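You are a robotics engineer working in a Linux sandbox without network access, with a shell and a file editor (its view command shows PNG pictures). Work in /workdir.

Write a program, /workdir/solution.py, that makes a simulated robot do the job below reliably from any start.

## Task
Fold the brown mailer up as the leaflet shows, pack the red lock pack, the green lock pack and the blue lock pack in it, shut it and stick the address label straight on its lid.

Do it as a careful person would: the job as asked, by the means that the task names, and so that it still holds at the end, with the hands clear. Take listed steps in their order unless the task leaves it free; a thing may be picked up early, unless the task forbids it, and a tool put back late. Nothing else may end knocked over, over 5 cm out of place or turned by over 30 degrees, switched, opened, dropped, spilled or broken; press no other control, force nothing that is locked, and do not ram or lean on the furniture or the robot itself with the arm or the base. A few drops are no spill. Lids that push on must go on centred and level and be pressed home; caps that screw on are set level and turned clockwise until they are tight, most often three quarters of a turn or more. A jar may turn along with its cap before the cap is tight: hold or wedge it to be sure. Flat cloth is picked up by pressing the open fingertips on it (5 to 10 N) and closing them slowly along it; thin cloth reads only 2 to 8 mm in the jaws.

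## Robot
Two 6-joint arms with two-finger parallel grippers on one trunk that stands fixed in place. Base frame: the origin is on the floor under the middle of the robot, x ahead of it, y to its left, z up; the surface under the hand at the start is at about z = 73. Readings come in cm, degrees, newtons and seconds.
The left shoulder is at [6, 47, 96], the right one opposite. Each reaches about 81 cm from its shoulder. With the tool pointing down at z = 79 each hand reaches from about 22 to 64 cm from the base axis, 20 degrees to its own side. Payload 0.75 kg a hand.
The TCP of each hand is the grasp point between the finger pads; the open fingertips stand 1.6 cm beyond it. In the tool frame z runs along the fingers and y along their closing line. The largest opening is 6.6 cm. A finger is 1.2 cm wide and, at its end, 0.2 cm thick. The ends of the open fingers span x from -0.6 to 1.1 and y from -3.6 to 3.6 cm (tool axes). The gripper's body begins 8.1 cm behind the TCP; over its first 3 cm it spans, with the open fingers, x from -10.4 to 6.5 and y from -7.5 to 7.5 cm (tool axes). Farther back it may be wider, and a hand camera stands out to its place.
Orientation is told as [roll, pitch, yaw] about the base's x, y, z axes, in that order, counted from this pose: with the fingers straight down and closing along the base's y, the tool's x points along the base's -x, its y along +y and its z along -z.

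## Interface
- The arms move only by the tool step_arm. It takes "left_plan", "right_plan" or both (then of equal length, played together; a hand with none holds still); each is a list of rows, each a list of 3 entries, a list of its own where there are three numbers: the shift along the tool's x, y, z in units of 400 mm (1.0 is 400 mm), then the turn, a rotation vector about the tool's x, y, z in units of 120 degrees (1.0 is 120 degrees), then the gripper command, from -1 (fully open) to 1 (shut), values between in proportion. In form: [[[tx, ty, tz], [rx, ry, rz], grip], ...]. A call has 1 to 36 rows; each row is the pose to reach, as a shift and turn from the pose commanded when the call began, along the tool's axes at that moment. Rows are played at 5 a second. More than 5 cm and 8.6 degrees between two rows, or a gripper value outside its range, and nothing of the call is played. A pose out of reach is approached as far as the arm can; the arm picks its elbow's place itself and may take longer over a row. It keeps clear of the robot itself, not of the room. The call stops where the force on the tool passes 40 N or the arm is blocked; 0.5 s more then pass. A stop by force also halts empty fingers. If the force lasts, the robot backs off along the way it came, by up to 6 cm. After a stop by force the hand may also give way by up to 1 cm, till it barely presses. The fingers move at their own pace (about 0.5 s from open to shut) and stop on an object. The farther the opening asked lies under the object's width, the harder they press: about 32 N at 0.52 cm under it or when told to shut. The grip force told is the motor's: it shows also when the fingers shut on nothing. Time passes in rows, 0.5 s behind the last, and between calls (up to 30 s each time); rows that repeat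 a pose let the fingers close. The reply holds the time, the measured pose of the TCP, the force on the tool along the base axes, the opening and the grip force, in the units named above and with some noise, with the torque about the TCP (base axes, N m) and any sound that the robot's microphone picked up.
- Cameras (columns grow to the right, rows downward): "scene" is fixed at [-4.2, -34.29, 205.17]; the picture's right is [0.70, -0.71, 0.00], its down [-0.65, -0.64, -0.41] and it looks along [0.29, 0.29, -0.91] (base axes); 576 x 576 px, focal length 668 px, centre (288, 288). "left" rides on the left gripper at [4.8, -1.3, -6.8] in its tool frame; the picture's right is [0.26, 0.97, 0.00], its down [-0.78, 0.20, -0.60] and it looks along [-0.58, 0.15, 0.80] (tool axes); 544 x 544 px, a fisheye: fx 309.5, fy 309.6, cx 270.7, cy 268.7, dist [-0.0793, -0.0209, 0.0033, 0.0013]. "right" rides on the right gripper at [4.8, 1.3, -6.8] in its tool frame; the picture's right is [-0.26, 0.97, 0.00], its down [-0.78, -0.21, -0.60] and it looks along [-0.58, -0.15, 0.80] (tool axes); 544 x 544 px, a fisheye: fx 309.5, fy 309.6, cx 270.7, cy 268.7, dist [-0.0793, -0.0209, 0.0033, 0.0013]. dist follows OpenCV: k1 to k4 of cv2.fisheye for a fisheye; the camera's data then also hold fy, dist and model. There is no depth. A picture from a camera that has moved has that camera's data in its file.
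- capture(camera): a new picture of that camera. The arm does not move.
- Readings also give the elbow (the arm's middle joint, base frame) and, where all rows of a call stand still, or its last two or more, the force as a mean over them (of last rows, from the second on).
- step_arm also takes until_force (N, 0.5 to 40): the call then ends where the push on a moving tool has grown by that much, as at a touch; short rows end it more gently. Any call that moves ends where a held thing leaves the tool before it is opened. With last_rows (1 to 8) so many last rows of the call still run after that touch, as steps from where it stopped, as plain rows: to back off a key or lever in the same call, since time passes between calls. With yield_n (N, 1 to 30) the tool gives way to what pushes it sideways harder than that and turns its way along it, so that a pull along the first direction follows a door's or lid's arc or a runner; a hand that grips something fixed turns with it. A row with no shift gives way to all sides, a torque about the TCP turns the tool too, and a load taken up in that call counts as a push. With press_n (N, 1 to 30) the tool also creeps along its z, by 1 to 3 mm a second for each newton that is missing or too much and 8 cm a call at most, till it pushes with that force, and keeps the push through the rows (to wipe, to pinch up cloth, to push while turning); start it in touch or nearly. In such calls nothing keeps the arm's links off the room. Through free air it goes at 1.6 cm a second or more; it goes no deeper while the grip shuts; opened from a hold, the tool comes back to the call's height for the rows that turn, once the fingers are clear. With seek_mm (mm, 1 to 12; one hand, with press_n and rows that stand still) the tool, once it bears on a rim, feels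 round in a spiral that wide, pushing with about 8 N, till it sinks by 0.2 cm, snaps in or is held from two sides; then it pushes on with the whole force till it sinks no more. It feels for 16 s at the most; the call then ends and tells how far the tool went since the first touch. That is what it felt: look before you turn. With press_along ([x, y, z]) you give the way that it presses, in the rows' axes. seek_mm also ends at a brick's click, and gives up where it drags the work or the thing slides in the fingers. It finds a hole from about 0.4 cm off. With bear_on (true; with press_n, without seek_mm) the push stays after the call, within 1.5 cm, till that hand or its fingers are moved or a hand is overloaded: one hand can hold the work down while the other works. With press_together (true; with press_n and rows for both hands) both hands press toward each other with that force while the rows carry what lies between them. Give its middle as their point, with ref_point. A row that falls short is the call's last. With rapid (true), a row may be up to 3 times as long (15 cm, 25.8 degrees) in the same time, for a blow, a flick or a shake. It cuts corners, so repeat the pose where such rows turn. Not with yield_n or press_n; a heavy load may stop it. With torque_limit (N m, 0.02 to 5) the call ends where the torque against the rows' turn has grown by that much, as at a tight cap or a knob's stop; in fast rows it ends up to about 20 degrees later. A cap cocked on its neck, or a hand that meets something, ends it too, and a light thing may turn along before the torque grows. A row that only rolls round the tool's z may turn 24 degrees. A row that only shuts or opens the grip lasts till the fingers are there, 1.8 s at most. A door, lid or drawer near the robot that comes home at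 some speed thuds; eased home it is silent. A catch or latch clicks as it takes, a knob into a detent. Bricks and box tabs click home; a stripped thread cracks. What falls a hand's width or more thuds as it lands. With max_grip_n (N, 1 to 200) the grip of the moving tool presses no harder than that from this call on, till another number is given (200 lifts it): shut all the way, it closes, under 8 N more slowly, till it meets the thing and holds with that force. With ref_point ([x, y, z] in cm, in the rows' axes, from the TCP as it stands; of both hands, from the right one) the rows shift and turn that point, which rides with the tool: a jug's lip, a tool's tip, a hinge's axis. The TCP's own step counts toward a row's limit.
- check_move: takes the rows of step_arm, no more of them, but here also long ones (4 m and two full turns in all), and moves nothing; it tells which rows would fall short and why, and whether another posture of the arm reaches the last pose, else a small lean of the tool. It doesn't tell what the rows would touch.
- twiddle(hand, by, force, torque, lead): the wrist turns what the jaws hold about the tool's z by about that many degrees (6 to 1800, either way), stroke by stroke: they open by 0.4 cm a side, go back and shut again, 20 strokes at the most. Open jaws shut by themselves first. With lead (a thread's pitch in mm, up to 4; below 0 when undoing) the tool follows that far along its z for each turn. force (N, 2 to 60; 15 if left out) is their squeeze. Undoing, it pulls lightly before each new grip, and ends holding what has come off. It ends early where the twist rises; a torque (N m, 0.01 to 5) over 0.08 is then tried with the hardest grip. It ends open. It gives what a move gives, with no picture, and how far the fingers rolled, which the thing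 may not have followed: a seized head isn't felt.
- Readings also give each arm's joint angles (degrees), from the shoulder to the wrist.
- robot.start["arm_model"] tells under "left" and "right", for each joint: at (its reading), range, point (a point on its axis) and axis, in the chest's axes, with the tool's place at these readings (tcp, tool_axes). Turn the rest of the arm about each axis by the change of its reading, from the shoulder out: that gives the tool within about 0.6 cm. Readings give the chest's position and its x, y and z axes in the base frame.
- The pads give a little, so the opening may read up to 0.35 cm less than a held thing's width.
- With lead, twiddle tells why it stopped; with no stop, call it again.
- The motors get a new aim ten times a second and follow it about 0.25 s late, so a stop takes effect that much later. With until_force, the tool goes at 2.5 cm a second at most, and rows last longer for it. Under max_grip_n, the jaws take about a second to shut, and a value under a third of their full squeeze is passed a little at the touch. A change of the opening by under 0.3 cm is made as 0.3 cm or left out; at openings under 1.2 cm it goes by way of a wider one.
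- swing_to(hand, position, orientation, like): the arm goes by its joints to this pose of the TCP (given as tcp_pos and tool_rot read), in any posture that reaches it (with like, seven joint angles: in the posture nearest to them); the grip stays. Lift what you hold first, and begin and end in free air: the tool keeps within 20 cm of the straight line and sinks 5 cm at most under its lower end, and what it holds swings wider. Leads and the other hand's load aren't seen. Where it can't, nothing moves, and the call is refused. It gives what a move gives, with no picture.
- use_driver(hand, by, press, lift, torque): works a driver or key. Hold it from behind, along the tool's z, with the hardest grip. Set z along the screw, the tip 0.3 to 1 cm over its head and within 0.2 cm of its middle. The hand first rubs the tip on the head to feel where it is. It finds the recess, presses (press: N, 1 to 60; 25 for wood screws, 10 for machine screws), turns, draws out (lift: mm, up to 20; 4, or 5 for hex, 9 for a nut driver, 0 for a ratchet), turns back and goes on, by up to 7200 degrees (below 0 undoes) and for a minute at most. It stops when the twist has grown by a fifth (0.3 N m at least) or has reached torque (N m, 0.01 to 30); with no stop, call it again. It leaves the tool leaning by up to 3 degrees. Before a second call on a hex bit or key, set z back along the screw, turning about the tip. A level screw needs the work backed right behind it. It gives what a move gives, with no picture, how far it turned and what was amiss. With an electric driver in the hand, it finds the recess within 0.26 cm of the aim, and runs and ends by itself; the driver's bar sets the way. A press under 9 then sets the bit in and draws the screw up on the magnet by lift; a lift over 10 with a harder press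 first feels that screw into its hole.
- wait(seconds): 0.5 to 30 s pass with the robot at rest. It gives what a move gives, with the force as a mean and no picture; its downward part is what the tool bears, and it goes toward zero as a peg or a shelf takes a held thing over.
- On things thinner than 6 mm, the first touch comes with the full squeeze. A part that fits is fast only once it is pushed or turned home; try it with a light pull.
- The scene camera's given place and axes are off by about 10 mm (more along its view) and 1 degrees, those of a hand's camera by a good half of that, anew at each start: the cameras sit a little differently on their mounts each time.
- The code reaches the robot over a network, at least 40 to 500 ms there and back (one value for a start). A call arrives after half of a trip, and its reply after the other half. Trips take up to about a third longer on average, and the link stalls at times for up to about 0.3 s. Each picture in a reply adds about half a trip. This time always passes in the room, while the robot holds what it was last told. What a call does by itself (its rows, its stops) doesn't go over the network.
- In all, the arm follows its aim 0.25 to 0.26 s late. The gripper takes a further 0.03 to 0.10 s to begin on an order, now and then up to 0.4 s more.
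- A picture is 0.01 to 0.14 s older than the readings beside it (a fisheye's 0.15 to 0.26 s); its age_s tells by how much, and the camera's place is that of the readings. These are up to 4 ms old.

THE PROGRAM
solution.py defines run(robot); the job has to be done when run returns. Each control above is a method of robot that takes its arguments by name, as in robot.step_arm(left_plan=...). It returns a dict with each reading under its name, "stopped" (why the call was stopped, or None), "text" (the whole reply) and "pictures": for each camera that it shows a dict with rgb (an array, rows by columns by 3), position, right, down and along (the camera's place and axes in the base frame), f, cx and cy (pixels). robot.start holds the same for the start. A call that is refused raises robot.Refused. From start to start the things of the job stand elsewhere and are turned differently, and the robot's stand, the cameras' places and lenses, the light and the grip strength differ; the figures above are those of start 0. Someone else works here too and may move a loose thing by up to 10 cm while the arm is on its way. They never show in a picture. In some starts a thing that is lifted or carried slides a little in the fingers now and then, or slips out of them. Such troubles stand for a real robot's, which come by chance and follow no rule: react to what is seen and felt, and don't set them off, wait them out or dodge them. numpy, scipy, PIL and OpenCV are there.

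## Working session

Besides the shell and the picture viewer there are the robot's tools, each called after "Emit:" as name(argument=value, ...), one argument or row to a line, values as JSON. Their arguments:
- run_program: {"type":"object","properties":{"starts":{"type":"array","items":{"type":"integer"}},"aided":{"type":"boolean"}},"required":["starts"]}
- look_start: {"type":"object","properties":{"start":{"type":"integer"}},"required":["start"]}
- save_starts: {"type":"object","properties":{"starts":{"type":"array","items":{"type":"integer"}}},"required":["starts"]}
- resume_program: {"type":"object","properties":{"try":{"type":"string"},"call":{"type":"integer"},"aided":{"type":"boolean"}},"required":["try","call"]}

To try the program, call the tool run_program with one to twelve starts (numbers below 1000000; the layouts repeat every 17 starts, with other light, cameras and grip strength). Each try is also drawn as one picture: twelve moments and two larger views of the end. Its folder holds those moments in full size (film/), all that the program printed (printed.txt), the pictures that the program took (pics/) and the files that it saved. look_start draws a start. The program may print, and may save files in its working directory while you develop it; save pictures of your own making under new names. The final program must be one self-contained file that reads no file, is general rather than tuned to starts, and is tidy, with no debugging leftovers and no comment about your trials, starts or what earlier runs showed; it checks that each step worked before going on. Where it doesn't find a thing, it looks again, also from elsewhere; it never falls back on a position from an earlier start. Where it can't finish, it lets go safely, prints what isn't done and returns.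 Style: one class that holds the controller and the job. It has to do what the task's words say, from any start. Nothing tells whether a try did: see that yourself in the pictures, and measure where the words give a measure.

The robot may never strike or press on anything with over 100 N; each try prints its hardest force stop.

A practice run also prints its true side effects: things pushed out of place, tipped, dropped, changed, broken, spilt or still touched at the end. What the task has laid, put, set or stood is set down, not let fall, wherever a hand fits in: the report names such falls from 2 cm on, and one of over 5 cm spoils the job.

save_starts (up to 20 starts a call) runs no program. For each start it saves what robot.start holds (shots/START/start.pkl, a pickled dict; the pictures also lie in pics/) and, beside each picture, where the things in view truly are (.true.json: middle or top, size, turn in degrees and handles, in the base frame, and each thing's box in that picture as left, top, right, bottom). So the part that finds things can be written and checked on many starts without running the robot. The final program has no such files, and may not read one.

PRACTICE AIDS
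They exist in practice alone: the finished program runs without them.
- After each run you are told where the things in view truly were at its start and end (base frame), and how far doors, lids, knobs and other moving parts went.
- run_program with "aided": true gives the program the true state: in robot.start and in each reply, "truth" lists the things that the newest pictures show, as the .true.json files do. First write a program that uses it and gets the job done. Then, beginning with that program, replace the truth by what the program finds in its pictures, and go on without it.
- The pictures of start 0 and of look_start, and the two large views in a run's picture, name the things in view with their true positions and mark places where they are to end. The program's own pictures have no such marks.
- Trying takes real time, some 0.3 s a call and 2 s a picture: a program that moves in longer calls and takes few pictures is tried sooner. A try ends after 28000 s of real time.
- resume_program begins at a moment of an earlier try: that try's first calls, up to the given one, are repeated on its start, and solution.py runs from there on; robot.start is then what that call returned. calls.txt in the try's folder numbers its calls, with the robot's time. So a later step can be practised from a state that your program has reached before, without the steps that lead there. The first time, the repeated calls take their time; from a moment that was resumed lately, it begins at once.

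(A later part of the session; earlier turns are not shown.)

```bash
cd /workdir; cat src/00_head.py src/10_motion.py
```

```text
"""Fold the brown mailer, pack the three lock packs, shut it and label it.

Lengths are in cm and angles in degrees. A pose is a 4 x 4 matrix. The box frame lies
on the table under the middle of the mailer's base, with X toward the lid and Y to the
left. Hand poses in it are written for either hand alike, with Y toward that hand's side.
"""
import cv2
import numpy as np
from scipy.ndimage import gaussian_filter, map_coordinates
from scipy.optimize import least_squares
from scipy.spatial import ConvexHull
from scipy.spatial.transform import Rotation

SIDE = {'left': 1, 'right': -1}
OTHER = {'left': 'right', 'right': 'left'}
TABLE = 73.0
CARD = 0.3
OPEN = 6.6
PACK = np.array([7.2, 4.8, 2.0])
COLOURS = ('red', 'green', 'blue')
JOINTS = [0, 1, 3, 4, 5, 6]
PLAY = np.array([0.14, 0.76, 0.48, 0.15, 0.2, 0.13])  # how far friction lets each joint trail
STIFFNESS = np.array([130, 500, 500, 140, 140, 60])  # of each joint, in N cm a degree
DOWN = np.diag([-1.0, 1.0, -1.0])
UP = np.array([0.0, 0.0, 1.0])


def turn(vector):
    return Rotation.from_rotvec(np.array(vector, float), degrees=True).as_matrix()


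def turn_of(rotation):
    return Rotation.from_matrix(rotation).as_rotvec(degrees=True)


def tool_axes(angles):
    return Rotation.from_euler('xyz', angles, degrees=True).as_matrix() @ DOWN


def frame(rotation=None, origin=(0, 0, 0)):
    pose = np.eye(4)
    if rotation is not None:
        pose[:3, :3] = rotation
    pose[:3, 3] = origin
    return pose


def on_table(x, y, yaw):
    return frame(turn([0, 0, yaw]), [x, y, TABLE])


FLOOR = on_table(0, 0, 0)


def heading(pose):
    return np.degrees(np.arctan2(pose[1, 0], pose[0, 0]))


def inverse(pose):
    return frame(pose[:3, :3].T, -pose[:3, :3].T @ pose[:3, 3])


def carry(pose, points):
    return np.asarray(points, float) @ pose[:3, :3].T + pose[:3, 3]


def unit(vectors):
    vectors = np.asarray(vectors, float)
    return vectors / (np.linalg.norm(vectors, axis=-1, keepdims=True) + 1e-12)


def between(a, b, share):
    swing = turn(share * turn_of(a[:3, :3].T @ b[:3, :3]))
    return frame(a[:3, :3] @ swing, a[:3, 3] + share * (b[:3, 3] - a[:3, 3]))


def apart(a, b):
    """Distance and angle between two poses."""
    return np.linalg.norm(a[:3, 3] - b[:3, 3]), np.linalg.norm(turn_of(a[:3, :3].T @ b[:3, :3]))


def sin(angle):
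    return np.sin(np.radians(angle))


def cos(angle):
    return np.cos(np.radians(angle))


def corners(size):
    """The corners of a block that stands on the origin."""
    return np.array([[x, y, z] for x in (-0.5, 0.5) for y in (-0.5, 0.5) for z in (0, 1)]) * size


def outside(outline, points):
    """How far each point lies outside the convex hull of an outline in the plane (below 0: inside)."""
    sides = ConvexHull(outline[:, :2]).equations
    return (points[..., :2] @ sides[:, :2].T + sides[:, 2]).max(-1)


def blank_panels():
    """The flat blank. Each panel: parent, crease's distance, outward direction, outline."""
    def both(half):
        return half + [(x, -y) for x, y in half[::-1]]

    ear = [(6.3, 9), (6.3, 14.2), (6.6, 14.45), (10.55, 14.45), (11.95, 12.1), (12.1, 9)]
    wing = [(12.5, 8.2), (13.1, 10), (14.2, 11.35), (15.6, 12.45), (17.5, 13.6), (21.1, 13.6), (23.05, 8.2)]
    inner = [(-5.7, 16.3), (-5.5, 22.55), (-4.3, 22.55), (-4.1, 22.85), (-2.2, 22.85), (-1.9, 22.55)]
    inner += [(-x, y) for x, y in inner[::-1]]
    panels = {
        'base': (None, 0, (0, 0), both([(-5.9, 9.33), (5.9, 9.33)])),
        'front': ('base', 5.9, (-1, 0), both([(-11.0, 0.01), (-12.2, 1.3), (-12.2, 9), (-5.9, 9)])),
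        'back': ('base', 5.9, (1, 0), both([(5.9, 9), (12.2, 9)])),
        'lid': ('back', 12.2, (1, 0), both([(12.2, 8.2), (23.7, 8.2)])),
        'tuck': ('lid', 23.7, (1, 0), both([(23.7, 7.75), (27.4, 7.75), (28.8, 7.2), (29.35, 5.8)])),
    }
    for side, s in SIDE.items():
        for name, parent, crease, outline in (
                ('front ear', 'front', 9.0, [(-x, y) for x, y in ear]),
                ('back ear', 'back', 9.0, ear),
                ('wing', 'lid', 8.2, wing),
                ('outer', 'base', 9.33, [(-6.05, 9.33), (-6.05, 15.64), (6.05, 15.64), (6.05, 9.33)]),
                ('top', f'{side} outer', 15.64, [(-6.05, 15.64), (-5.7, 16.3), (5.7, 16.3), (6.05, 15.64)]),
                ('inner', f'{side} top', 16.3, inner)):
            panels[f'{side} {name}'] = (parent, crease, (0, s), [(x, s * y) for x, y in outline])
    return panels


PANELS = blank_panels()
NAMES = list(PANELS)


class Failed(Exception):
    """A step could not be done."""


class MailerJob:
    """Drives the two arms through the job and watches the work with the hand cameras."""

    def __init__(self, robot):
        self.robot = robot
        self.now = robot.start
        self.chain, self.mount, self.sent, self.aim, self.width = {}, {}, {}, {}, {}
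        self.offset = {hand: np.zeros(6) for hand in SIDE}  # true joint angles less the read ones
        self.sag = {hand: 0.2 * np.eye(6)[1] for hand in SIDE}  # where the joints rest beside their command
        self.slack = {hand: np.zeros(6) for hand in SIDE}  # the side of its play each joint is driven on
        self.force = {hand: np.zeros(3) for hand in SIDE}  # what each fingertip is meant to push with
        self.bend = {hand: np.zeros(6) for hand in SIDE}  # how far that force bends the joints
        self.mount_error = {hand: frame() for hand in SIDE}
        self.grey = {}
        self.box = on_table(28, 0, 0)
        self.fold = dict.fromkeys(NAMES, 0.0)
        self.line = 0.0  # the y on which the mailer is worked on
        self.packs = {}
        self.prepare_blank()
        for hand in SIDE:
            self.chain[hand] = self.read_chain(robot.start['arm_model'][hand])
            self.mount[hand] = inverse(self.read_pose(hand)) @ self.camera_pose(robot.start['pictures'][hand])
            self.width[hand] = OPEN
            self.sent[hand] = self.read_pose(hand)
            self.aim[hand] = self.joints(hand)

    # ------------------------------------------------------------------ arms

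    def read_chain(self, model):
        axes = unit(np.array(model['axis'])[JOINTS])
        chest = np.array(self.now['chest position'])
        tool = Rotation.from_matrix(np.array(model['tool_axes']).T).as_matrix()
        return dict(zero=np.array(model['at'])[JOINTS], limits=np.array(model['range'])[JOINTS],
                    points=np.array(model['point'])[JOINTS] + chest, axes=axes,
                    cross=np.array([np.cross(np.eye(3), axis) for axis in axes]),
                    tool=frame(tool, np.array(model['tcp']) + chest))

    def forward(self, hand, joints, jacobian=False):
        chain = self.chain[hand]
        rotation, origin, points, axes = np.eye(3), np.zeros(3), [], []
        for point, axis, cross, angle in zip(chain['points'], chain['axes'], chain['cross'], joints - chain['zero']):
            points.append(rotation @ point + origin)
            axes.append(rotation @ axis)
            step = np.eye(3) + sin(angle) * cross + (1 - cos(angle)) * cross @ cross
            origin = origin + rotation @ (point - step @ point)
            rotation = rotation @ step
        pose = frame(rotation, origin) @ chain['tool']
        if not jacobian:
            return pose
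        return pose, np.vstack([np.cross(axes, pose[:3, 3] - np.array(points)).T, np.transpose(axes)])

    def solve(self, hand, goal, joints=None):
        """Joint angles for a tool pose, as near to it as the arm gets with its elbow and wrist bent the usual way."""
        limits = self.chain[hand]['limits']
        low = np.maximum(limits[:, 0] + 2, [-180, -180, 12, -160, 12, -180]) + self.offset[hand]
        high = np.minimum(limits[:, 1] - 1.5, [180, 180, 180, 160, 180, 180]) + self.offset[hand]
        if joints is None:
            joints = np.array([45, 25, 85, 0, 70, 45.0])
            twist = (inverse(self.forward(hand, joints)) @ goal)[:2, :2]
            spin = np.degrees(np.arctan2(twist[1, 0] - twist[0, 1], np.trace(twist)))
            joints[5] += spin * np.sign(self.chain[hand]['axes'][5] @ self.chain[hand]['tool'][:3, 2])
            tries = [self.solve(hand, goal, np.clip(joints + [0, 0, 0, 0, 0, lap], low, high))
                     for lap in (0, -360, 360) if abs(joints[5] + lap) < 260]
            return min(tries, key=lambda joints: np.dot(apart(self.forward(hand, joints), goal), [5, 1]))
        weight = np.array([1, 1, 1, 12, 12, 12])
        for _ in range(40):
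            pose, jacobian = self.forward(hand, joints, True)
            miss = np.r_[goal[:3, 3] - pose[:3, 3], np.radians(turn_of(goal[:3, :3] @ pose[:3, :3].T))] * weight
            jacobian = jacobian * weight[:, None]
            pull = jacobian.T @ miss
            jacobian[:, ((joints <= low) & (pull < 0)) | ((joints >= high) & (pull > 0))] = 0
            step = np.degrees(np.linalg.solve(jacobian.T @ jacobian + 0.3 * np.eye(6), jacobian.T @ miss))
            joints = np.clip(joints + step * min(1, 15 / (np.abs(step).max() + 1e-9)), low, high)
            if np.abs(step).max() < 0.01:
                break
        return joints

    def route(self, hand, way):
        """The waypoints, with more between them where a wide turn has to follow the wrist's own joints."""
        last, joints, route = (self.aimed(hand), self.width[hand]), self.aim[hand] + self.offset[hand], []
        for pose, width, force in way:
            goal = self.solve(hand, pose)
            count = int(np.abs(goal - joints)[3:].max() / 21) + 1
            for share in np.arange(1, count) / count:
                turned = self.forward(hand, joints + share * (goal - joints))[:3, :3]
                route.append((frame(turned, between(last[0], pose, share)[:3, 3]), last[1] + share * (width - last[1]), force))
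            route.append((pose, width, force))
            last, joints = (pose, width), goal
        return route

    def read_pose(self, hand):
        return frame(tool_axes(self.now[hand + '_tool_rot']), self.now[hand + '_tcp_pos'])

    def joints(self, hand, pose=None):
        """The joint angles as read, refined by the finer reading of the tool's pose."""
        goal = self.read_pose(hand) if pose is None else pose
        joints = np.array(self.now[hand + '_joint angles'])[JOINTS]
        weight = np.array([1, 1, 1, 20, 20, 20])
        for _ in range(4):
            pose, jacobian = self.forward(hand, joints, True)
            miss = np.r_[goal[:3, 3] - pose[:3, 3], np.radians(turn_of(goal[:3, :3] @ pose[:3, :3].T))] * weight
            jacobian = jacobian * weight[:, None]
            joints = joints + np.degrees(np.linalg.solve(jacobian.T @ jacobian + np.eye(6), jacobian.T @ miss))
        return joints

    def tool(self, hand):
        """Where the tool truly is."""
        return self.forward(hand, self.joints(hand) + self.offset[hand])

    def aimed(self, hand):
        """Where the tool was last meant to be."""
        return self.forward(hand, self.aim[hand] + self.offset[hand])

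    def move(self, left=None, right=None, pace=3.0, touching=False, rest=0, **options):
        """Take the hands through their waypoints, each (pose, opening, force); False if that was cut short.

        In free air the way starts from the measured pose, and what is missed at its end
        corrects the estimate of the sag.
        """
        ways = {hand: way if isinstance(way, list) else [way]
                for hand, way in (('left', left), ('right', right)) if way is not None}
        if not touching:
            self.restart(ways)
            ways = {hand: self.route(hand, way) for hand, way in ways.items()}
        last = {hand: (self.aimed(hand), self.width[hand], self.force[hand]) for hand in ways}
        rows = []
        for index in range(max(map(len, ways.values()))):
            goal = {hand: way[min(index, len(way) - 1)] for hand, way in ways.items()}
            gaps = np.array([[*apart(last[hand][0], goal[hand][0]), np.linalg.norm(goal[hand][2] - last[hand][2])]
                             for hand in ways])
            count = max(1, int(np.ceil((gaps / [pace, min(7.0, 6 * pace), 4.0]).max() - 0.02)))
            for share in np.arange(1, count + 1) / count:
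                rows.append({})
                for hand in ways:
                    width, force = (a + share * (b - a) for a, b in zip(last[hand][1:], goal[hand][1:]))
                    rows[-1][hand] = self.lead(hand, between(last[hand][0], goal[hand][0], share), force), width
            last = goal
        done = self.play(rows + rows[-1:] * rest, **options)
        if not done:
            self.restart(ways)
        elif not touching:
            for hand in ways:
                miss = np.clip(self.joints(hand) - self.aim[hand], -1, 1)
                self.sag[hand] = np.clip(self.sag[hand] + 0.25 * miss * np.abs(self.slack[hand]), -2, 2)
        return done

    def restart(self, hands):
        for hand in hands:
            self.aim[hand], self.force[hand], self.bend[hand] = self.joints(hand), np.zeros(3), np.zeros(6)

    def lead(self, hand, pose, force):
        """The command that brings the tool from its last aim to this true pose, pushing with this force.

        The joints are led by what the force bends them and by their friction's play.
        """
        joints = self.solve(hand, pose, self.aim[hand] + self.offset[hand]) - self.offset[hand]
        bend = self.forward(hand, joints, True)[1].T @ np.r_[force, np.cross(1.6 * pose[:3, 2], force)] / STIFFNESS
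        step = joints + bend - self.aim[hand] - self.bend[hand]
        self.slack[hand] = np.clip(self.slack[hand] + step / 0.1, -1, 1)
        self.aim[hand], self.force[hand], self.bend[hand] = joints, force, bend
        lever = np.linalg.norm((pose[:3, 3] - 12 * pose[:3, 2] - self.chain[hand]['points'][1])[:2]) / 50
        shoulder = np.eye(6)[1] * (lever - 0.8)  # the shoulder sags and sticks more, the farther the arm reaches
        return self.forward(hand, joints + bend - self.sag[hand] - shoulder + (PLAY + 0.55 * shoulder) * self.slack[hand])

    def play(self, rows, **options):
        """Send rows of {hand: (command, opening)}, split to the limits of step_arm."""
        last, steps = {hand: self.sent[hand] for hand in rows[0]}, []
        for row in rows:
            gaps = np.array([apart(last[hand], row[hand][0]) for hand in row])
            count = max(1, int(np.ceil((gaps / [4.8, 8.4]).max())))
            steps += [{hand: (between(last[hand], pose, (k + 1) / count), width) for hand, (pose, width) in row.items()}
                      for k in range(count)]
            last = {hand: row[hand][0] for hand in row}
        for first in range(0, len(steps), 36):
            part, plans = steps[first:first + 36], {}
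            for hand in last:
                shifts = [(inverse(self.sent[hand]) @ row[hand][0], row[hand][1]) for row in part]
                plans[hand + '_plan'] = [[(shift[:3, 3] / 40).tolist(), (turn_of(shift[:3, :3]) / 120).tolist(),
                                          float(np.clip(1 - 2 * width / OPEN, -1, 1))] for shift, width in shifts]
            self.now = self.robot.step_arm(**plans, **options)
            short = [hand for hand in last if self.now['stopped'] or f'{hand} hand out of reach' in self.now['text']]
            for hand in last:
                self.sent[hand] = self.read_pose(hand) if hand in short else part[-1][hand][0]
                self.width[hand] = part[-1][hand][1]
            if short:
                return False
        return True

    def go(self, left=None, right=None, within=0.25, **options):
        """Move through free air, then take up what the hands still miss."""
        ways = {hand: way if isinstance(way, list) else [way]
                for hand, way in (('left', left), ('right', right)) if way is not None}
        done = self.move(**ways, **options)
        for _ in range(2):
            off = {hand: way[-1] for hand, way in ways.items() if apart(self.tool(hand), self.aimed(hand))[0] > within}
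            if done and off:
                done = self.move(**off)
        return done

    def grip(self, hand, width, **options):
        self.play([{hand: (self.sent[hand], width)}] * 3, **options)

    def tip(self, hand, point, angles, width=0.0, finger=0, place=None, force=(0, 0, 0)):
        """The waypoint that puts a fingertip on a point of the box frame (Y toward this hand's side).

        The angles are the wrist's lean toward its own side, its lean ahead and its spin. Finger -1
        is the one on the hand's own side at no spin, 1 the other, 0 the middle between them.
        """
        s = -SIDE[hand]
        rotation = Rotation.from_euler('XYZ', np.multiply(angles, [s, 1, s]), degrees=True).as_matrix() @ DOWN
        end = [0.25, s * finger * (width / 2 + 0.1), 1.6]
        pose = frame(rotation, np.array(point, float) * [1, -s, 1] - rotation @ end)
        place = self.box if place is None else place
        return place @ pose, width, place[:3, :3] @ np.multiply(force, [1, -s, 1])

    def tip_at(self, hand, finger=0):
        """Where that fingertip is, in the same terms."""
        s = -SIDE[hand]
        end = [0.25, s * finger * (self.now[hand + '_width'] / 2 + 0.1), 1.6]
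        return carry(inverse(self.box) @ self.tool(hand), end) * [1, -s, 1]

    def shifted(self, hand, shift, width=None, force=(0, 0, 0)):
        """The waypoint that lies this far, in base axes, from the last aim."""
        return frame(None, shift) @ self.aimed(hand), self.width[hand] if width is None else width, np.array(force, float)
```

```bash
cd /workdir; cat src/60_shut.py; cat exp/common.py; cat lib/dev.py
```

```text
    # ------------------------------------------------------------------ shutting

    def lid_touch(self, hand, lid, y, ahead, width, finger, height=6.5):
        """The waypoint with the jaws astride the lid, a fingertip being this far ahead of the card's middle."""
        place = self.box @ frame(turn([0, -lid, 0]), [5.9, 0, 6.3 + CARD / 2])
        return self.tip(hand, [-ahead, y, height], [60, 0, 90], width, finger, place)

    def take_lid(self, hand):
        """Pinch the lid beside its unfolded wing and set it upright."""
        lid = self.fold['lid'] + self.fold['back'] - 90
        self.go(**{hand: [self.lid_touch(hand, lid, y, 0.4, 6, 0) for y in (19, 15.5)]})
        self.move(**{hand: self.lid_touch(hand, lid, 6.5, 0.4, 6, 0)}, pace=2.0)
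        self.move(**{hand: [self.lid_touch(hand, angle, 6.5, 0, width, 0) for angle, width in ((lid / 2, 2), (0, 0.3), (0, 0))]},
                  pace=0.6, touching=True, rest=2)
        self.fold.update(back=90, lid=0)
        return self.now[hand + '_width'] > 0.12

    def crease_tuck(self, peak):
        """Push the tuck flap forward with the flank of the right hand's shut fingers, then down."""
        def at(x, z, push=0):
            return self.tip('right', [x, 0, z], [15, -38, 0], force=[-push, 0, 0])

        x, _, z = self.spot('tuck', [28.0, 0, -0.3], tuck=peak)
        self.move(right=[self.tip('right', [12, 16, 28], [15, -38, 0]), at(13, 28), at(13, 20.6)])
        self.move(right=[at(6, 20.6, 3)], pace=1.0, touching=True); self.peek('left'); self.where('right')
        self.move(right=[at(1.4, 20.6, 3)], pace=1.0, touching=True); self.peek('left'); self.where('right')
        self.move(right=[at(1.3, 18), at(x, z)], pace=1.0, touching=True, rest=3); self.peek('left'); self.where('right')
        self.move(right=[at(1.3, 18), at(1.2, 21), at(1.2, 25), self.tip('right', [3, 17, 24], [40, 0, 45])], touching=True)
        self.fold['tuck'] = 0.55 * peak

    def wing_touch(self, hand, angle, reach=4.3):
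        """The waypoint with the near fingertip on the outside of a wing and the far one behind the lid."""
        ahead = reach * sin(angle)
        width = np.interp(angle, [110, 135], [OPEN, ahead + 0.5])
        return self.lid_touch(hand, 0, 8.2 + reach * cos(angle), ahead, width, 1)

    def fold_wing(self, hand):
        """Push a wing round and pinch it on the lid."""
        start = self.fold[f'{hand} wing'] - 35
        self.move(**{hand: [self.wing_touch(hand, start, reach) for reach in (9, 4.3)]})
        self.move(**{hand: [self.wing_touch(hand, angle) for angle in np.linspace(start + 15, 110, 9)]}, pace=1.2, touching=True); self.peek(hand)
        self.move(**{hand: [self.wing_touch(hand, angle) for angle in (122, 135, 150, 165)]}, pace=0.6, touching=True, rest=2); self.peek(hand)
        self.move(**{hand: self.lid_touch(hand, 0, 4.2, 0, 0, 0)}, pace=0.4, touching=True, rest=2); self.peek(hand); self.where(hand)

    def leave_wing(self, hand):
        return [self.wing_touch(hand, angle, reach) for angle, reach in ((165, 4.3), (135, 4.3), (110, 4.3), (80, 4.5), (50, 7), (25, 12))]

    def lid_push(self, lid, reach=8.0, press=0.0):
        """The left hand's waypoint with its shut fingertips on the outside of the lid."""
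        gap = np.interp(lid, [-15, 15, 50, 90], [1.2, 0.7, 0.3, 0.1])
        return self.tip('left', self.spot('lid', [12.2 + reach, 2, -gap], lid=lid), [32, np.interp(lid, [0, 40], [18, 8]), 0],
                        force=press * np.array([-cos(lid), 0, -sin(lid)]))

    def hinge_hold(self, lid, off=0.0):
        """The left hand's waypoint with one fingertip behind the back wall and the other on the lid."""
        low, high = np.array([6.35, 0, 4.7]), self.spot('lid', [16.6, 0, -0.2], lid=lid)
        line = low - high
        place = self.box @ frame(turn([0, np.degrees(np.arctan2(-line[2], line[0])), 0]), (low + high) / 2)
        return self.tip('left', [0, 0, off], [42, 0, 90], min(OPEN, np.linalg.norm(line) - 0.2), place=place)

    def tuck_push(self, x, z, ahead, push=0.0):
        """The right hand's waypoint with the far corner of its shut fingertips here."""
        return self.tip('right', [x - 0.55 * cos(ahead), 0, z + 0.55 * sin(ahead)], [14, ahead, 0], force=[push, 0, 0])

    def edge_push(self, tuck, back=0.0, push=0.0):
        """The waypoint with the flank of the right hand's fingers on the tuck flap's edge."""
        x, _, z = self.spot('tuck', [29.35, 0, 0], tuck=tuck)
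        ahead = np.interp(tuck, [50, 120], [4, -14])
        low = max(z - 1.6, 7.3)
        return self.tuck_push(x - back - (z - low) * np.tan(np.radians(20 + ahead)), low, ahead, push)

    def tuck_in(self):
        """Fold the tuck flap in over the front wall and lower the lid till the wall holds it."""
        self.fold['lid'] = lid = max(self.fold['lid'], 46)
        self.go(left=[self.hinge_hold(lid, off) for off in (8, 1.5)])
        self.move(left=self.hinge_hold(lid), pace=1.0, rest=1); self.where('left',1); self.where('left',-1); self.peek('right')
        tuck = self.fold['tuck']
        pose, width, force = self.edge_push(tuck, 2.0)
        self.move(right=[(frame(None, 6 * UP) @ pose, width, force), (pose, width, force)])
        for part in ((tuck, tuck + 10, 70, 80), (90, 100), (110, 120)):
            self.move(right=[self.edge_push(angle, 0, np.interp(angle, [tuck, 90], [1, 2.5])) for angle in part], pace=0.6, touching=True)
            self.where('right', tag=str(part[-1])); self.peek('left')
        for angle, x, ahead in ((56, -4.2, -17), (64, -4.45, -20), (73, -4.8, -22)):
            self.move(left=self.hinge_hold(angle), right=self.tuck_push(x, 7.3, ahead, 2.5), pace=0.4, touching=True)
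            self.where('right', tag=str(angle)); self.where('left',1); self.peek('left')
        self.move(right=[self.tuck_push(-7, z, -20) for z in (7.6, 13)], touching=True)
        self.move(left=self.hinge_hold(73, 6), touching=True); self.peek('left')
        self.fold.update(lid=73, tuck=100)
def true_line(j):
    l=j.truth['address label']; lab=on_table(*l['centre'][:2],l['yaw']+90)
    return max(-9,carry(lab,corners([12,12,7])+[3.9,0,0])[:,1].max()+24)
"""Practice harness: logging, truth, resuming."""
import pickle, glob, copy, builtins, time, traceback, numpy as np
from scipy.spatial.transform import Rotation
np.set_printoptions(precision=2,suppress=True,linewidth=200)
def say(*a):
    with open('out.txt','a') as f: builtins.print(*a,file=f)
SKIP=('at','watch','wanted','truth','trace','robot','now','panel_map','rim_panel','rim_point','rim_along','rings','log','marks')
SHORT={'front wall':'front','back wall':'back','tuck flap':'tuck','lid wing':'wing','outer wall':'outer','wall top':'top','inner wall':'inner'}
def short(n):
    n=n.replace('brown mailer ','')
    for k,v in SHORT.items(): n=n.replace(k,v)
    return n
class Proxy:
    def __init__(s,r): s.r=r; s.start=r.start; s.Refused=r.Refused; s.calls=0; s.last=None; s.job=None
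    def __getattr__(s,k):
        f=getattr(s.r,k)
        def g(**kw):
            o=f(**kw); s.calls+=1; s.last=o
            if 'clock' in o: s.reading=o
            for t in o.get('truth') or []: s.job.truth[short(t['name'])]=t
            if k!='capture':
                extra=[l[:170] for l in o['text'].split('\n') if l.strip() and not l.startswith(('clock','left_','right_','chest','left joints','right joints','stops so'))]
                if extra and k!='check_move': say(f'   !{s.calls} [{o.get("clock")}]',*extra)
            return o
        return g
def harness(Job,G):
    class Dev(Job):
        def __init__(s,robot):
            p=Proxy(robot); p.job=s; s.truth={}; s.log=[]; s.trace=[]; s.marks=[]; s.stage=None; s.verbose=False; s.wanted=[]; s.watch=None
            if robot.start.get('clock',0)>0:
                s.robot=p; s.now=robot.start; s.prepare_blank(); key=s.key(); best=None
                for f in sorted(glob.glob('/workdir/runs/*/marks.pkl')):
                    for k,calls,st in pickle.load(open(f,'rb')):
                        d=np.abs(k-key).max()
                        if best is None or d<=best[0]+1e-9: best=(d,calls,st,f)
                s.force={h:np.zeros(3) for h in G['SIDE']}; s.bend={h:np.zeros(6) for h in G['SIDE']}; s.__dict__.update(best[2]); p.calls=best[1]; say('resumed',round(best[0],2),best[3][14:-10],s.stage)
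            else: super().__init__(p)
            for t in robot.start.get('truth') or []: s.truth[short(t['name'])]=t
        def play(s,rows,**kw):
            if s.verbose:
                cmd={}
                for h in rows[0]:
                    q=s.joints(h); cmd[h]=[]
                    for r in rows: q=s.solve(h,r[h][0],q); cmd[h].append(q)
            ok=super().play(rows,**kw)
            s.check(rows)
            if s.watch: s.watch()
            if s.verbose: s.trace.append(dict(ok=ok,cmd=cmd,q={h:s.joints(h) for h in cmd},aim=dict(s.aim),sag=dict(s.sag),slack=dict(s.slack),F={h:s.now[h+'_contact_force']+s.now[h+'_torque'] for h in cmd}))
            return ok
        def lead(s,hand,pose,force):
            c=super().lead(hand,pose,force); s.wanted.append((hand,pose,G['apart'](s.aimed(hand),pose))); return c
        def check(s,rows):
            worst={}; n=len(rows[0])
            for i,(h,p,(d,a)) in enumerate(s.wanted):
                w=rows[min(i//n,len(rows)-1)][h][1]; B=s.hand_blocks(w); P=G['carry'](p,np.concatenate(B)); body=P[np.concatenate(B)[:,2]<0]
                for k,v in (('reach',d+a/5-0.15),('table',73.5-body[:,2].min()),('platform',np.minimum(19.5-P[:,0],85.2-P[:,2]).max()),('leaflet',np.minimum(P[:,0]-60.5-0.3*(P[:,2]-73),20-P[:,1]).max())):
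                    if v>0: worst[h[0]+' '+k]=round(float(max(v,worst.get(h[0]+' '+k,0))),1)
            if worst: say(f'   ?{s.robot.calls}',worst)
            s.wanted=[]
        def key(s): return np.r_[s.now['clock'],s.now['left_tcp_pos'],s.now['right_tcp_pos'],s.now['left_tool_rot'],s.now['right_tool_rot']]
        def mark(s,name):
            if 'clock' not in (s.robot.last or {'clock':0}): s.now=s.robot.wait(seconds=0.5)
            s.stage=name; say(f'== {name} @{s.robot.calls} t={s.now["clock"]}')
            s.marks.append((s.key(),s.robot.calls,copy.deepcopy({k:v for k,v in s.__dict__.items() if k not in SKIP})))
            pickle.dump(s.marks,open('marks.pkl','wb'))
        def picture(s,hand,tag=''):
            o=s.robot.capture(camera=hand); shot=o['pictures'][hand]
            s.log.append(dict(cam=hand,tag=tag or s.stage,pic=shot,truth=o.get('truth'),now={k:v for k,v in s.now.items() if k not in('pictures','truth','arm_model','text')},
                state=copy.deepcopy({k:v for k,v in s.__dict__.items() if k not in SKIP})))
            return s.develop(hand,shot) if hand!='scene' else None
        def peek(s,*cams,tag=''):
            fresh={}
            for c in cams:
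                s.picture(c,tag); fresh.update({short(t['name']):t for t in s.log[-1]['truth'] or []})
            b=s.truth['brown mailer']
            say(f'  pic{len(s.log)-1} {tag}:',', '.join(f"{k.replace('right ','R').replace('left ','L')} {t['now']:.0f}" for k,t in fresh.items() if 'now' in t and (abs(t['now'])>0.5)),'| box',*b['centre'],b['yaw']+90,'tilt',b['tilt'])
        def look(s,hands=('left','right'),loose=None,span=4,views=None):
            n=len(s.log); e=super().look(hands,loose,span,views); b=s.truth.get('brown mailer'); T={}
            for x in s.log[n:]: T.update({short(t['name']):t.get('now') for t in x['truth'] or []})
            err=np.r_[s.box[:2,3]-b['centre'][:2],G['heading'](s.box)-b['yaw']-90].round(1) if b and 'brown mailer' in T else ''
            say(f'  look{len(s.log)-1}',s.box[:2,3].round(1),round(G['heading'](s.box),1),'err',err,f"good {e['good'].sum()}/{len(e['good'])}",*[f"{k.replace('right ','R').replace('left ','L')} {s.fold[k]:.0f}/{T.get(k) if T.get(k) is None else round(T[k])}" for k in loose or {}])
            return e
        def true_box(s):
            b=s.truth['brown mailer']; s.box=G['on_table'](*b['centre'][:2],b['yaw']+90)
        def where(s,h,finger=0,tag=''):
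            d=s.tool(h)[:3,3]-s.aimed(h)[:3,3]
            say(f'  {tag} {h[0]} tip',s.tip_at(h,finger).round(2),'miss',d.round(2),'F',np.round(s.now[h+'_contact_force']),'w',s.now[h+'_width'])
        def finish(s):
            pickle.dump(s.log,open('log.pkl','wb')); pickle.dump(s.trace,open('trace.pkl','wb')); say(f'end @{s.robot.calls} t={s.now["clock"]}')
    return Dev
def launch(Job,G,robot,script):
    j=harness(Job,G)(robot)
    try: script(j)
    except Exception: say(traceback.format_exc()[-1500:])
    finally: j.finish()
def offline(Job,e):
    """A job object in the state of a logged picture."""
    j=Job.__new__(Job); j.prepare_blank(); j.__dict__.update(copy.deepcopy(e['state'])); j.now=e['now']; return j
```

```bash
cd /workdir; cat src/20_vision.py src/25_things.py
```

```text
    # ------------------------------------------------------------------ pictures

    @staticmethod
    def camera_pose(shot):
        axes = np.stack([shot['right'], shot['down'], shot['along']], 1)
        return frame(Rotation.from_matrix(axes).as_matrix(), shot['position'])

    def picture(self, hand):
        return self.develop(hand, self.robot.capture(camera=hand)['pictures'][hand])

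    def develop(self, hand, shot):
        """A view: the picture, its camera's true pose, its colours and what the hands may hide."""
        joints = self.joints(hand, self.camera_pose(shot) @ inverse(self.mount[hand]))
        view = dict(hand=hand, joints=joints, lens=np.array(shot['dist']), rgb=shot['rgb'],
                    focus=np.array([shot['f'], shot['fy']]), centre=np.array([shot['cx'], shot['cy']]))
        self.place_camera(view)
        smooth = np.log(gaussian_filter(shot['rgb'].astype(np.float32), (0.8, 0.8, 0)) + 4)
        view['light'] = smooth.mean(-1)
        view['hidden'] = self.hidden_by_hands(view)
        tint = np.stack([smooth[..., 0] - smooth[..., 2], smooth[..., 0] - smooth[..., 1]], -1)
        if hand not in self.grey:
            self.grey[hand] = self.table_tint(view, tint)
        warm, red = np.moveaxis(tint - self.grey[hand], -1, 0)
        view['warm'], view['red'] = warm, red
        view['card'] = (np.clip((warm - 0.08) / 0.24, 0, 1) * np.clip((0.62 * warm + 0.14 - red) / 0.08, 0, 1)
                        * np.clip((view['light'] - 2.9) / 0.3, 0, 1))
        return view

    def place_camera(self, view):
        hand = view['hand']
        view['pose'] = self.forward(hand, view['joints'] + self.offset[hand]) @ self.mount[hand] @ self.mount_error[hand]

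    def table_tint(self, view, tint):
        """The colour cast of this camera, from the greyer part of what lies on the table."""
        spots = np.array([[x, y, TABLE] for x in range(20, 60) for y in range(-30, 30)])
        pixels = self.project(view, spots)
        clear = (self.sample(view['hidden'], pixels, 1) < 0.5) & (self.sample(view['light'], pixels) > 4.2)
        tints = np.stack([self.sample(tint[..., k], pixels[clear]) for k in range(2)], 1)
        return np.median(tints[tints[:, 0] < np.percentile(tints[:, 0], 10) + 0.15], axis=0)

    @staticmethod
    def project(view, points, pose=None):
        seen = carry(inverse(view['pose'] if pose is None else pose), points)
        radius = np.hypot(seen[..., 0], seen[..., 1]) + 1e-9
        angle = np.arctan2(radius, seen[..., 2])
        near = np.minimum(angle, 1.3)
        bent = near * np.polyval(np.r_[view['lens'][::-1], 1], near * near) + angle - near
        return view['centre'] + view['focus'] * seen[..., :2] * (bent / radius)[..., None]

    @staticmethod
    def rays(view, pixels):
        """Directions in the base frame along which these pixels look."""
        flat = (np.asarray(pixels, float) - view['centre']) / view['focus']
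        bent = np.linalg.norm(flat, axis=-1, keepdims=True) + 1e-9
        angles = np.linspace(0, 1.3, 200)
        angle = np.interp(bent, angles * np.polyval(np.r_[view['lens'][::-1], 1], angles ** 2), angles)
        return np.concatenate([flat / bent * np.sin(angle), np.cos(angle)], -1) @ view['pose'][:3, :3].T

    @staticmethod
    def sample(image, pixels, beyond=0.0):
        return map_coordinates(image, [pixels[..., 1], pixels[..., 0]], order=1, cval=beyond)

    @staticmethod
    def hand_blocks(width, body=True):
        """The corners of the convex blocks that make up a hand, in its tool frame."""
        def block(*levels):
            return np.array([[x, y, z] for xs, ys, z in levels for x in xs for y in ys])

        blocks = []
        for s in (1, -1):
            tip = ((-0.3, 0.8), s * (width / 2 + np.array([0, 0.2])), 1.6)
            root = ((-2.7, 2.7), s * (width / 2 + np.array([0.4, 2.8])), -5.3)
            slide = ((-2.7, 2.7), s * (width / 2 + np.array([-1.0, 3.6])), -7.8)
            blocks += [block(tip, root), block(root, slide)]
        if body:
            blocks += [block(((-2.5, 2), (-7.6, 7.6), -7.8), ((-2.5, 2), (-7.6, 7.6), -10.6)),
                       block(((2, 6.6), (-3, 3), -6.8), ((2, 6.6), (-3, 3), -10.5)),
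                       block(((-11.8, -2), (-2.4, 2.4), -9.2), ((-11.8, -2), (-2.4, 2.4), -14.3)),
                       block(((-3.5, 3.5), (-3.5, 3.5), -10.6), ((-3.5, 3.5), (-3.5, 3.5), -24))]
        return blocks

    def hidden_by_hands(self, view):
        """A mask of what the hands or the robot's platform may cover, and of the picture's dark rim."""
        hand, mask = view['hand'], np.zeros(view['rgb'].shape[:2], np.uint8)
        own = view['pose'] @ inverse(self.mount[hand] @ self.mount_error[hand])
        blocks = [carry(own, block) for block in self.hand_blocks(self.now[hand + '_width'], body=False)]
        blocks += [carry(self.tool(OTHER[hand]), block) for block in self.hand_blocks(self.now[OTHER[hand] + '_width'])]
        blocks += [np.array([[x, y + dy, z] for x in (8, 18) for dy in (0, 10) for z in (77.5, 83.7)])
                   for y in range(-50, 50, 10)]
        shares = np.linspace(0, 1, 7)[:, None, None, None]
        for block in blocks:
            points = (block[:, None] * shares + block[None] * (1 - shares)).reshape(-1, 3)
            ahead = unit(carry(inverse(view['pose']), points))[:, 2] > 0.25
            if ahead.sum() > 2:
                cv2.fillConvexPoly(mask, cv2.convexHull(self.project(view, points[ahead]).astype(np.int32)), 1)
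        rows, columns = np.indices(mask.shape)
        mask[np.hypot(columns - view['centre'][0], rows - view['centre'][1]) > 292] = 1
        return cv2.dilate(mask, np.ones((13, 13), np.uint8)).astype(np.float32)

    # ------------------------------------------------------------------ the mailer in pictures

    def prepare_blank(self):
        """A map of which panel lies where on the flat blank, and sample points along all outlines."""
        self.panel_map = np.full((1280, 1280), -1, np.int16)
        rim = []
        for index, (_, _, _, outline) in enumerate(PANELS.values()):
            outline = np.array(outline, float)
            cv2.fillPoly(self.panel_map, [np.round((outline[:, ::-1] + 32) * 20).astype(np.int32)], index)
            for a, b in zip(outline, np.roll(outline, -1, 0)):
                length = np.linalg.norm(b - a)
                if length > 1.2:
                    rim += [[index, *(a + (b - a) * share / length), CARD / 2, *(b - a) / length, 0]
                            for share in np.linspace(0.4, length - 0.4, int(length / 0.55))]
        rim = np.array(rim)
        self.rings = [np.array([[*np.add(a, np.subtract(b, a) * share), CARD / 2] for a, b in zip(outline, outline[1:] + outline[:1])
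                                for share in (0, 0.25, 0.5, 0.75)]) for *_, outline in PANELS.values()]
        self.rim_panel, self.rim_point, self.rim_along = rim[:, 0].astype(int), rim[:, 1:4], rim[:, 4:]

    @staticmethod
    def panel_poses(box, fold):
        """For each panel, the pose that takes the flat blank's coordinates to where it is."""
        poses = {'base': box}
        for name, (parent, crease, (x, y), _) in list(PANELS.items())[1:]:
            pivot, cross = np.array([x * crease, y * crease, CARD / 2]), np.array([[0, 0, -x], [0, 0, -y], [x, y, 0]])
            rotation = np.eye(3) + sin(fold[name]) * cross + (1 - cos(fold[name])) * cross @ cross
            poses[name] = poses[parent] @ frame(rotation, pivot - rotation @ pivot)
        return np.array(list(poses.values()))

    def first_hit(self, poses, eye, directions):
        """For each ray, the index of the nearest panel that it meets (-1 for none) and how far off that is."""
        hit, depth = np.full(len(directions), -1), np.full(len(directions), np.inf)
        for index, pose in enumerate(poses):
            start, along = (eye - pose[:3, 3]) @ pose[:3, :3], directions @ pose[:3, :3]
            reach = (CARD / 2 - start[2]) / (along[:, 2] + 1e-9)
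            cells = np.clip((start[:2] + reach[:, None] * along[:, :2] + 32) * 20 + 0.5, 0, 1279).astype(int)
            met = (self.panel_map[cells[:, 0], cells[:, 1]] == index) & (reach > 0) & (reach < depth)
            hit[met], depth[met] = index, reach[met]
        return hit, depth

    @staticmethod
    def placed(poses, panels, points):
        return np.einsum('nij,nj->ni', poses[panels, :3, :3], points) + poses[panels, :3, 3]

    def contour(self, view, poses):
        """The card's visible edges: panel, point on the blank, pixel, outward normal, and whether free of card behind."""
        eye, panels = view['pose'][:3, 3], self.rim_panel
        points = self.placed(poses, panels, self.rim_point)
        along = np.einsum('nij,nj->ni', poses[panels, :3, :3], self.rim_along)
        sight = unit(points - eye)
        across = unit(np.cross(along, sight))
        (one, near), (two, far) = (self.first_hit(poses, eye, unit(sight + s * 0.013 * across)) for s in (1, -1))
        flip = one == panels
        across[flip] *= -1
        beyond, gap = np.where(flip, two, one), np.where(flip, far, near) - np.linalg.norm(points - eye, axis=1)
        normals = poses[:, :3, 2]
        flush = (beyond >= 0) & (np.abs((normals[panels] * normals[beyond]).sum(1)) > 0.93) & (np.abs(gap) < 1.0)
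        keep = ((one == panels) != (two == panels)) & ~flush & (gap > -0.8)
        flat = self.rim_point + np.sign((normals[panels] * across).sum(1))[:, None] * [0, 0, CARD / 2]
        points = self.placed(poses, panels, flat)
        pixels = self.project(view, points)
        tangent = unit(self.project(view, points + 0.05 * along) - pixels)
        normal = tangent[:, ::-1] * [1, -1]
        normal *= np.sign(((self.project(view, points + 0.05 * across) - pixels) * normal).sum(1))[:, None]
        keep &= self.sample(view['hidden'], pixels, 1) < 0.5
        return panels[keep], flat[keep], pixels[keep], normal[keep], beyond[keep] < 0

    def match_edges(self, view, poses, reach):
        """Where the picture shows each predicted edge, searched along its normal."""
        panels, flat, pixels, normal, free = self.contour(view, poses)
        steps = np.arange(-reach - 4, reach + 4.1, 0.5)
        line = pixels[:, None] + steps[:, None] * normal[:, None]
        card, light = self.sample(view['card'], line), self.sample(view['light'], line)
        covered = self.sample(view['hidden'], line, 1) > 0.5
        outline = 0.5 * (card[:, :-16] - card[:, 16:]) * 0.5 + 0.4 * (card[:, 4:-12] - card[:, 12:-4])
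        outline += 0.35 * (card[:, 6:-10] - card[:, 10:-6])
        inner = np.minimum(np.abs(light[:, 6:-10] - light[:, 10:-6]) * 4, 1) * np.minimum(card[:, 2:-14], card[:, 14:-2])
        score = np.where(free[:, None], outline, inner) * ~covered[:, 8:-8]
        best = (score * (1 - 0.4 * (steps[8:-8] / reach) ** 2)).argmax(1)
        found = score[np.arange(len(best)), best] > np.where(free, 0.4, 0.25)
        return dict(panels=panels, flat=flat, normal=normal, free=free, found=found,
                    pixels=pixels + steps[8:-8][best][:, None] * normal)

    def track(self, views, box, fold, loose=None, box_spread=3.0, camera_spread=(0.3, 0.08), reaches=(16, 10, 6, 4, 3)):
        """Fit the box's place, the loose creases (name: spread) and a small error of each camera to the edges.

        Gives the box, the creases, the cameras' poses and the last matches, with how far off each is.
        """
        loose = loose or {}
        spread = np.r_[box_spread * np.array([1, 1, 4]), list(loose.values()),
                       np.tile(np.repeat(camera_spread, 3), len(views))]

        def unpack(x):
            x = x * spread
            angles = {**fold, **{name: fold[name] + change for name, change in zip(loose, x[3:])}}
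            errors = x[3 + len(loose):].reshape(-1, 6)
            cameras = [view['pose'] @ frame(turn(e[:3]), e[3:]) for view, e in zip(views, errors)]
            return box @ frame(turn([0, 0, x[2]]), [x[0], x[1], 0]), angles, cameras

        def misses(x):
            place, angles, cameras = unpack(x)
            poses = self.panel_poses(place, angles)
            return np.concatenate([((self.project(view, self.placed(poses, m['panels'], m['flat']), camera)
                                     - m['pixels']) * m['normal']).sum(1)
                                   for view, camera, m in zip(views, cameras, matches)])

        x = np.zeros(len(spread))
        for reach in reaches:
            place, angles, cameras = unpack(x)
            poses = self.panel_poses(place, angles)
            matches = [self.match_edges({**view, 'pose': camera}, poses, reach) for view, camera in zip(views, cameras)]
            edges = {key: np.concatenate([m[key] for m in matches]) for key in ('panels', 'free', 'found')}
            miss = misses(x)
            slope = np.stack([(misses(x + 1e-3 * step) - miss) * 1e3 for step in np.eye(len(x))], 1)
            scale, step = max(1.0, reach / 4), np.zeros(len(x))
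            for _ in range(8):
                weight = edges['found'] * np.where(edges['free'], 1, 0.4) / (1 + ((miss + slope @ step) / scale) ** 2)
                weighted = slope.T * weight / (3 * scale) ** 2
                step = -np.linalg.solve(weighted @ slope + np.eye(len(x)), weighted @ miss + x)
            x = x + step
        edges['miss'] = np.abs(misses(x))
        edges['good'] = edges['found'] & (edges['miss'] < 2)
        return (*unpack(x), edges)

    def search(self, views, fold, around, span, turns, grain):
        """The place of the box, within a span of a guess, that best covers the brown in the views."""
        poses, probes = self.panel_poses(around, fold), []
        for view in views:
            panels, flat, pixels, normal, free = self.contour({**view, 'hidden': 0 * view['hidden']}, poses)
            take = np.flatnonzero(free)[::max(1, free.sum() // 70)]
            points = self.placed(poses, panels[take], flat[take])
            depth = np.linalg.norm(points - view['pose'][:3, 3], axis=1, keepdims=True)
            outward = unit(self.rays(view, pixels[take] + 2 * normal[take]) - self.rays(view, pixels[take]))
            inside, outside = (carry(inverse(around), points + s * outward * (0.6 * grain + 0.01 * depth)) for s in (-1, 1))
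            evidence = np.where(view['hidden'] > 0.5, 0, 2 * view['card'] - 1)
            probes.append((view, gaussian_filter(evidence, 2), inside, outside))
        steps = np.arange(-span, span + 0.01, grain)
        shifts = np.array([[x, y, 0] for x in steps for y in steps])
        best, most = around, -np.inf
        for yaw in turns:
            turned, score = around @ frame(turn([0, 0, yaw])), 0
            for view, evidence, inside, outside in probes:
                card, clear = (self.sample(evidence, self.project(view, carry(turned, points) + shifts[:, None]))
                               for points in (inside, outside))
                score = score + (card + np.minimum(card, -clear)).sum(1)
            if score.max() > most:
                best, most = frame(None, shifts[score.argmax()]) @ turned, score.max()
        return best

    def cover(self, views, box, fold):
        """How many more brown pixels than others the mailer would cover in these views."""
        points = [carry(pose, ring) for pose, ring in zip(self.panel_poses(box, fold), self.rings)]
        ends, total = np.cumsum([len(ring) for ring in self.rings])[:-1], 0.0
        for view in views:
            mask = np.zeros(view['card'].shape, np.uint8)
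            for ring in np.split(np.round(self.project(view, np.concatenate(points)) * 4).astype(np.int32), ends):
                cv2.fillPoly(mask, [ring], 1, shift=2)
            total += ((2 * view['card'] - 1) * (1 - view['hidden']))[mask > 0].sum()
        return total

    def scan(self, views, box, fold, name):
        """The angle of a crease that suits the outline in the views best; in doubt, the nearest to the expected one."""
        angles = np.r_[fold[name], np.arange(-40, 126, 5.0)]
        covers = [self.cover(views, box, {**fold, name: angle}) - 4 * abs(angle - fold[name]) for angle in angles]
        return angles[np.argmax(covers)]

    # ------------------------------------------------------------------ calibration

    def calibrate(self):
        """Find the flat blank, and from views of it the joints' offsets and the cameras' seats."""
        stations = (([33, 17, 92], [0, 10, 0]), ([31, 14, 85], [0, 0, -45]), ([32, 13, 85], [32, 0, 0]),
                    ([33, 17, 85], [25, 0, 90]), ([31, 18, 85], [0, 0, 75]))
        views = []
        for point, angles in stations:
            self.move(**{hand: self.tip(hand, np.subtract(point, TABLE * UP), angles, OPEN, place=FLOOR)
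                         for hand in SIDE}, pace=4.0, rest=2)
            views += [self.picture(hand) for hand in SIDE]
        if not self.adjust(views):
            raise Failed('the flat mailer was not found')
        return views

    def adjust(self, views):
        self.box = self.search(views[:2], self.fold, on_table(28, 0, 5), 18, range(-48, 49, 6), 2.0)
        sightings = []
        for view in views:
            start = self.search([view], self.fold, self.box, 3, range(-9, 10, 3), 0.75)
            _, _, (camera,), edges = self.track([view], start, self.fold, box_spread=1e-3, camera_spread=(3, 1),
                                                reaches=(24, 20, 14, 9, 6, 4, 3))
            if edges['good'].sum() > max(40, 0.4 * len(edges['good'])):
                sightings.append((view, inverse(start) @ camera))
        spread = np.tile([1, 1, 1, 2.5, 1.5, 1.5, 0.5, 0.5, 0.5, 0.35, 0.35, 0.35], 2)

        def misses(x):
            self.box, found = on_table(*x[:3]), []
            for hand, values in zip(SIDE, x[3:].reshape(2, 12)):
                self.offset[hand], self.mount_error[hand] = values[:6], frame(turn(values[6:9]), values[9:])
            for view, seen in sightings:
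                self.place_camera(view)
                error = view['pose'] @ inverse(self.box @ seen)
                below = np.r_[view['pose'][:2, 3] + 6 * view['pose'][:2, 2], TABLE]
                found += [*(carry(error, below) - below) / 0.1, *turn_of(error[:3, :3]) / 0.4]
            return np.r_[found, x[3:] / spread]

        fit = least_squares(misses, np.r_[self.box[:2, 3], heading(self.box), np.zeros(24)], loss='soft_l1')
        errors = np.linalg.norm(misses(fit.x)[:-24].reshape(-1, 6), axis=1)
        return all(sum(view['hand'] == hand and error < 5 for (view, _), error in zip(sightings, errors)) >= 4
                   for hand in SIDE)


    # ------------------------------------------------------------------ packs and label in pictures

    @staticmethod
    def paint(view, colour):
        """Where the picture shows a pack's colour."""
        warm, red = view['warm'], view['red']
        mask = {'red': (red > 0.7) & (warm > 0.7), 'green': (red < -0.4) & (warm - red > 0.1),
                'blue': (warm < -0.55) & (warm - red < -0.25)}[colour]
        mask = (mask & (view['hidden'] < 0.5) & (view['light'] > 2.6)).astype(np.uint8)
        return cv2.morphologyEx(mask, cv2.MORPH_OPEN, np.ones((2, 2), np.uint8), anchor=(0, 0)) & mask

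    def on_level(self, view, pixels, height):
        """The points that these pixels show, if they lie this high over the table."""
        eye, rays = view['pose'][:3, 3], self.rays(view, pixels)
        return eye + rays * ((TABLE + height - eye[2]) / np.minimum(rays[..., 2:], -1e-3))

    def see_pack(self, view, colour, level=0.0):
        """A pack's pose from its outline and how well that is seen, or None."""
        pixels = np.argwhere(self.paint(view, colour))[:, ::-1]
        spots = self.on_level(view, pixels, level + 1.5)
        near = (spots[:, 0] > 14) & (spots[:, 0] < 72) & (spots[:, 1] > -28) & (spots[:, 1] < 44)
        pixels, spots, found = pixels[near], spots[near], []
        while len(pixels) > 40 and len(found) < 3:
            part = np.linalg.norm(spots - np.median(spots[np.linalg.norm(spots - spots[0], axis=1) < 9], 0), axis=1) < 7
            part[0] = True
            if part.sum() > 40:
                found.append(self.fit_pack(view, pixels[part], spots[part].mean(0), level))
            pixels, spots = pixels[~part], spots[~part]
        return max((sight for sight in found if sight[1] > 0), key=lambda sight: sight[1], default=None)

    def fit_pack(self, view, pixels, middle, level):
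        def filled(points):
            hull = cv2.convexHull(np.round(points * 8).astype(np.int32))
            return cv2.fillConvexPoly(np.zeros(view['hidden'].shape, np.uint8), hull, 1, shift=3)

        def pose(x):
            return frame(turn([0, 0, x[2]]), [x[0], x[1], TABLE + level])

        def outline(x):
            return self.project(view, carry(pose(x), corners(PACK)))

        seen, clear = filled(pixels), view['hidden'] < 0.5
        rim = np.argwhere(seen > cv2.erode(seen, np.ones((3, 3), np.uint8)))[::2, ::-1]
        free = self.sample(cv2.dilate(view['hidden'], np.ones((7, 7), np.uint8)), rim) < 0.5

        def misses(x):
            miss = outside(outline(x), rim)
            return np.r_[np.where(free, miss, np.maximum(miss, 0)), 0.3 * (x[:2] - middle[:2])]

        x = min((least_squares(misses, [*middle[:2], yaw], loss='soft_l1', x_scale=[1, 1, 15], max_nfev=20)
                 for yaw in (0, 60, 120)), key=lambda fit: fit.cost).x
        model = filled(outline(x))
        overlap = (seen & model)[clear].sum() / max(1, (seen | model)[clear].sum())
        shown = model[clear].sum() / max(1, model.sum())
        return pose(x), (overlap > 0.78 and shown > 0.5) * overlap * shown ** 3 * np.sqrt(model.sum())

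    def see_packs(self, views, colours=COLOURS):
        """Note the best sighting of each pack in these views; gives the colours that were seen."""
        seen = []
        for colour in colours:
            sights = [sight for sight in (self.see_pack(view, colour) for view in views) if sight]
            if sights:
                self.packs[colour] = max(sights, key=lambda sight: sight[1])[0]
                seen.append(colour)
        return seen
```

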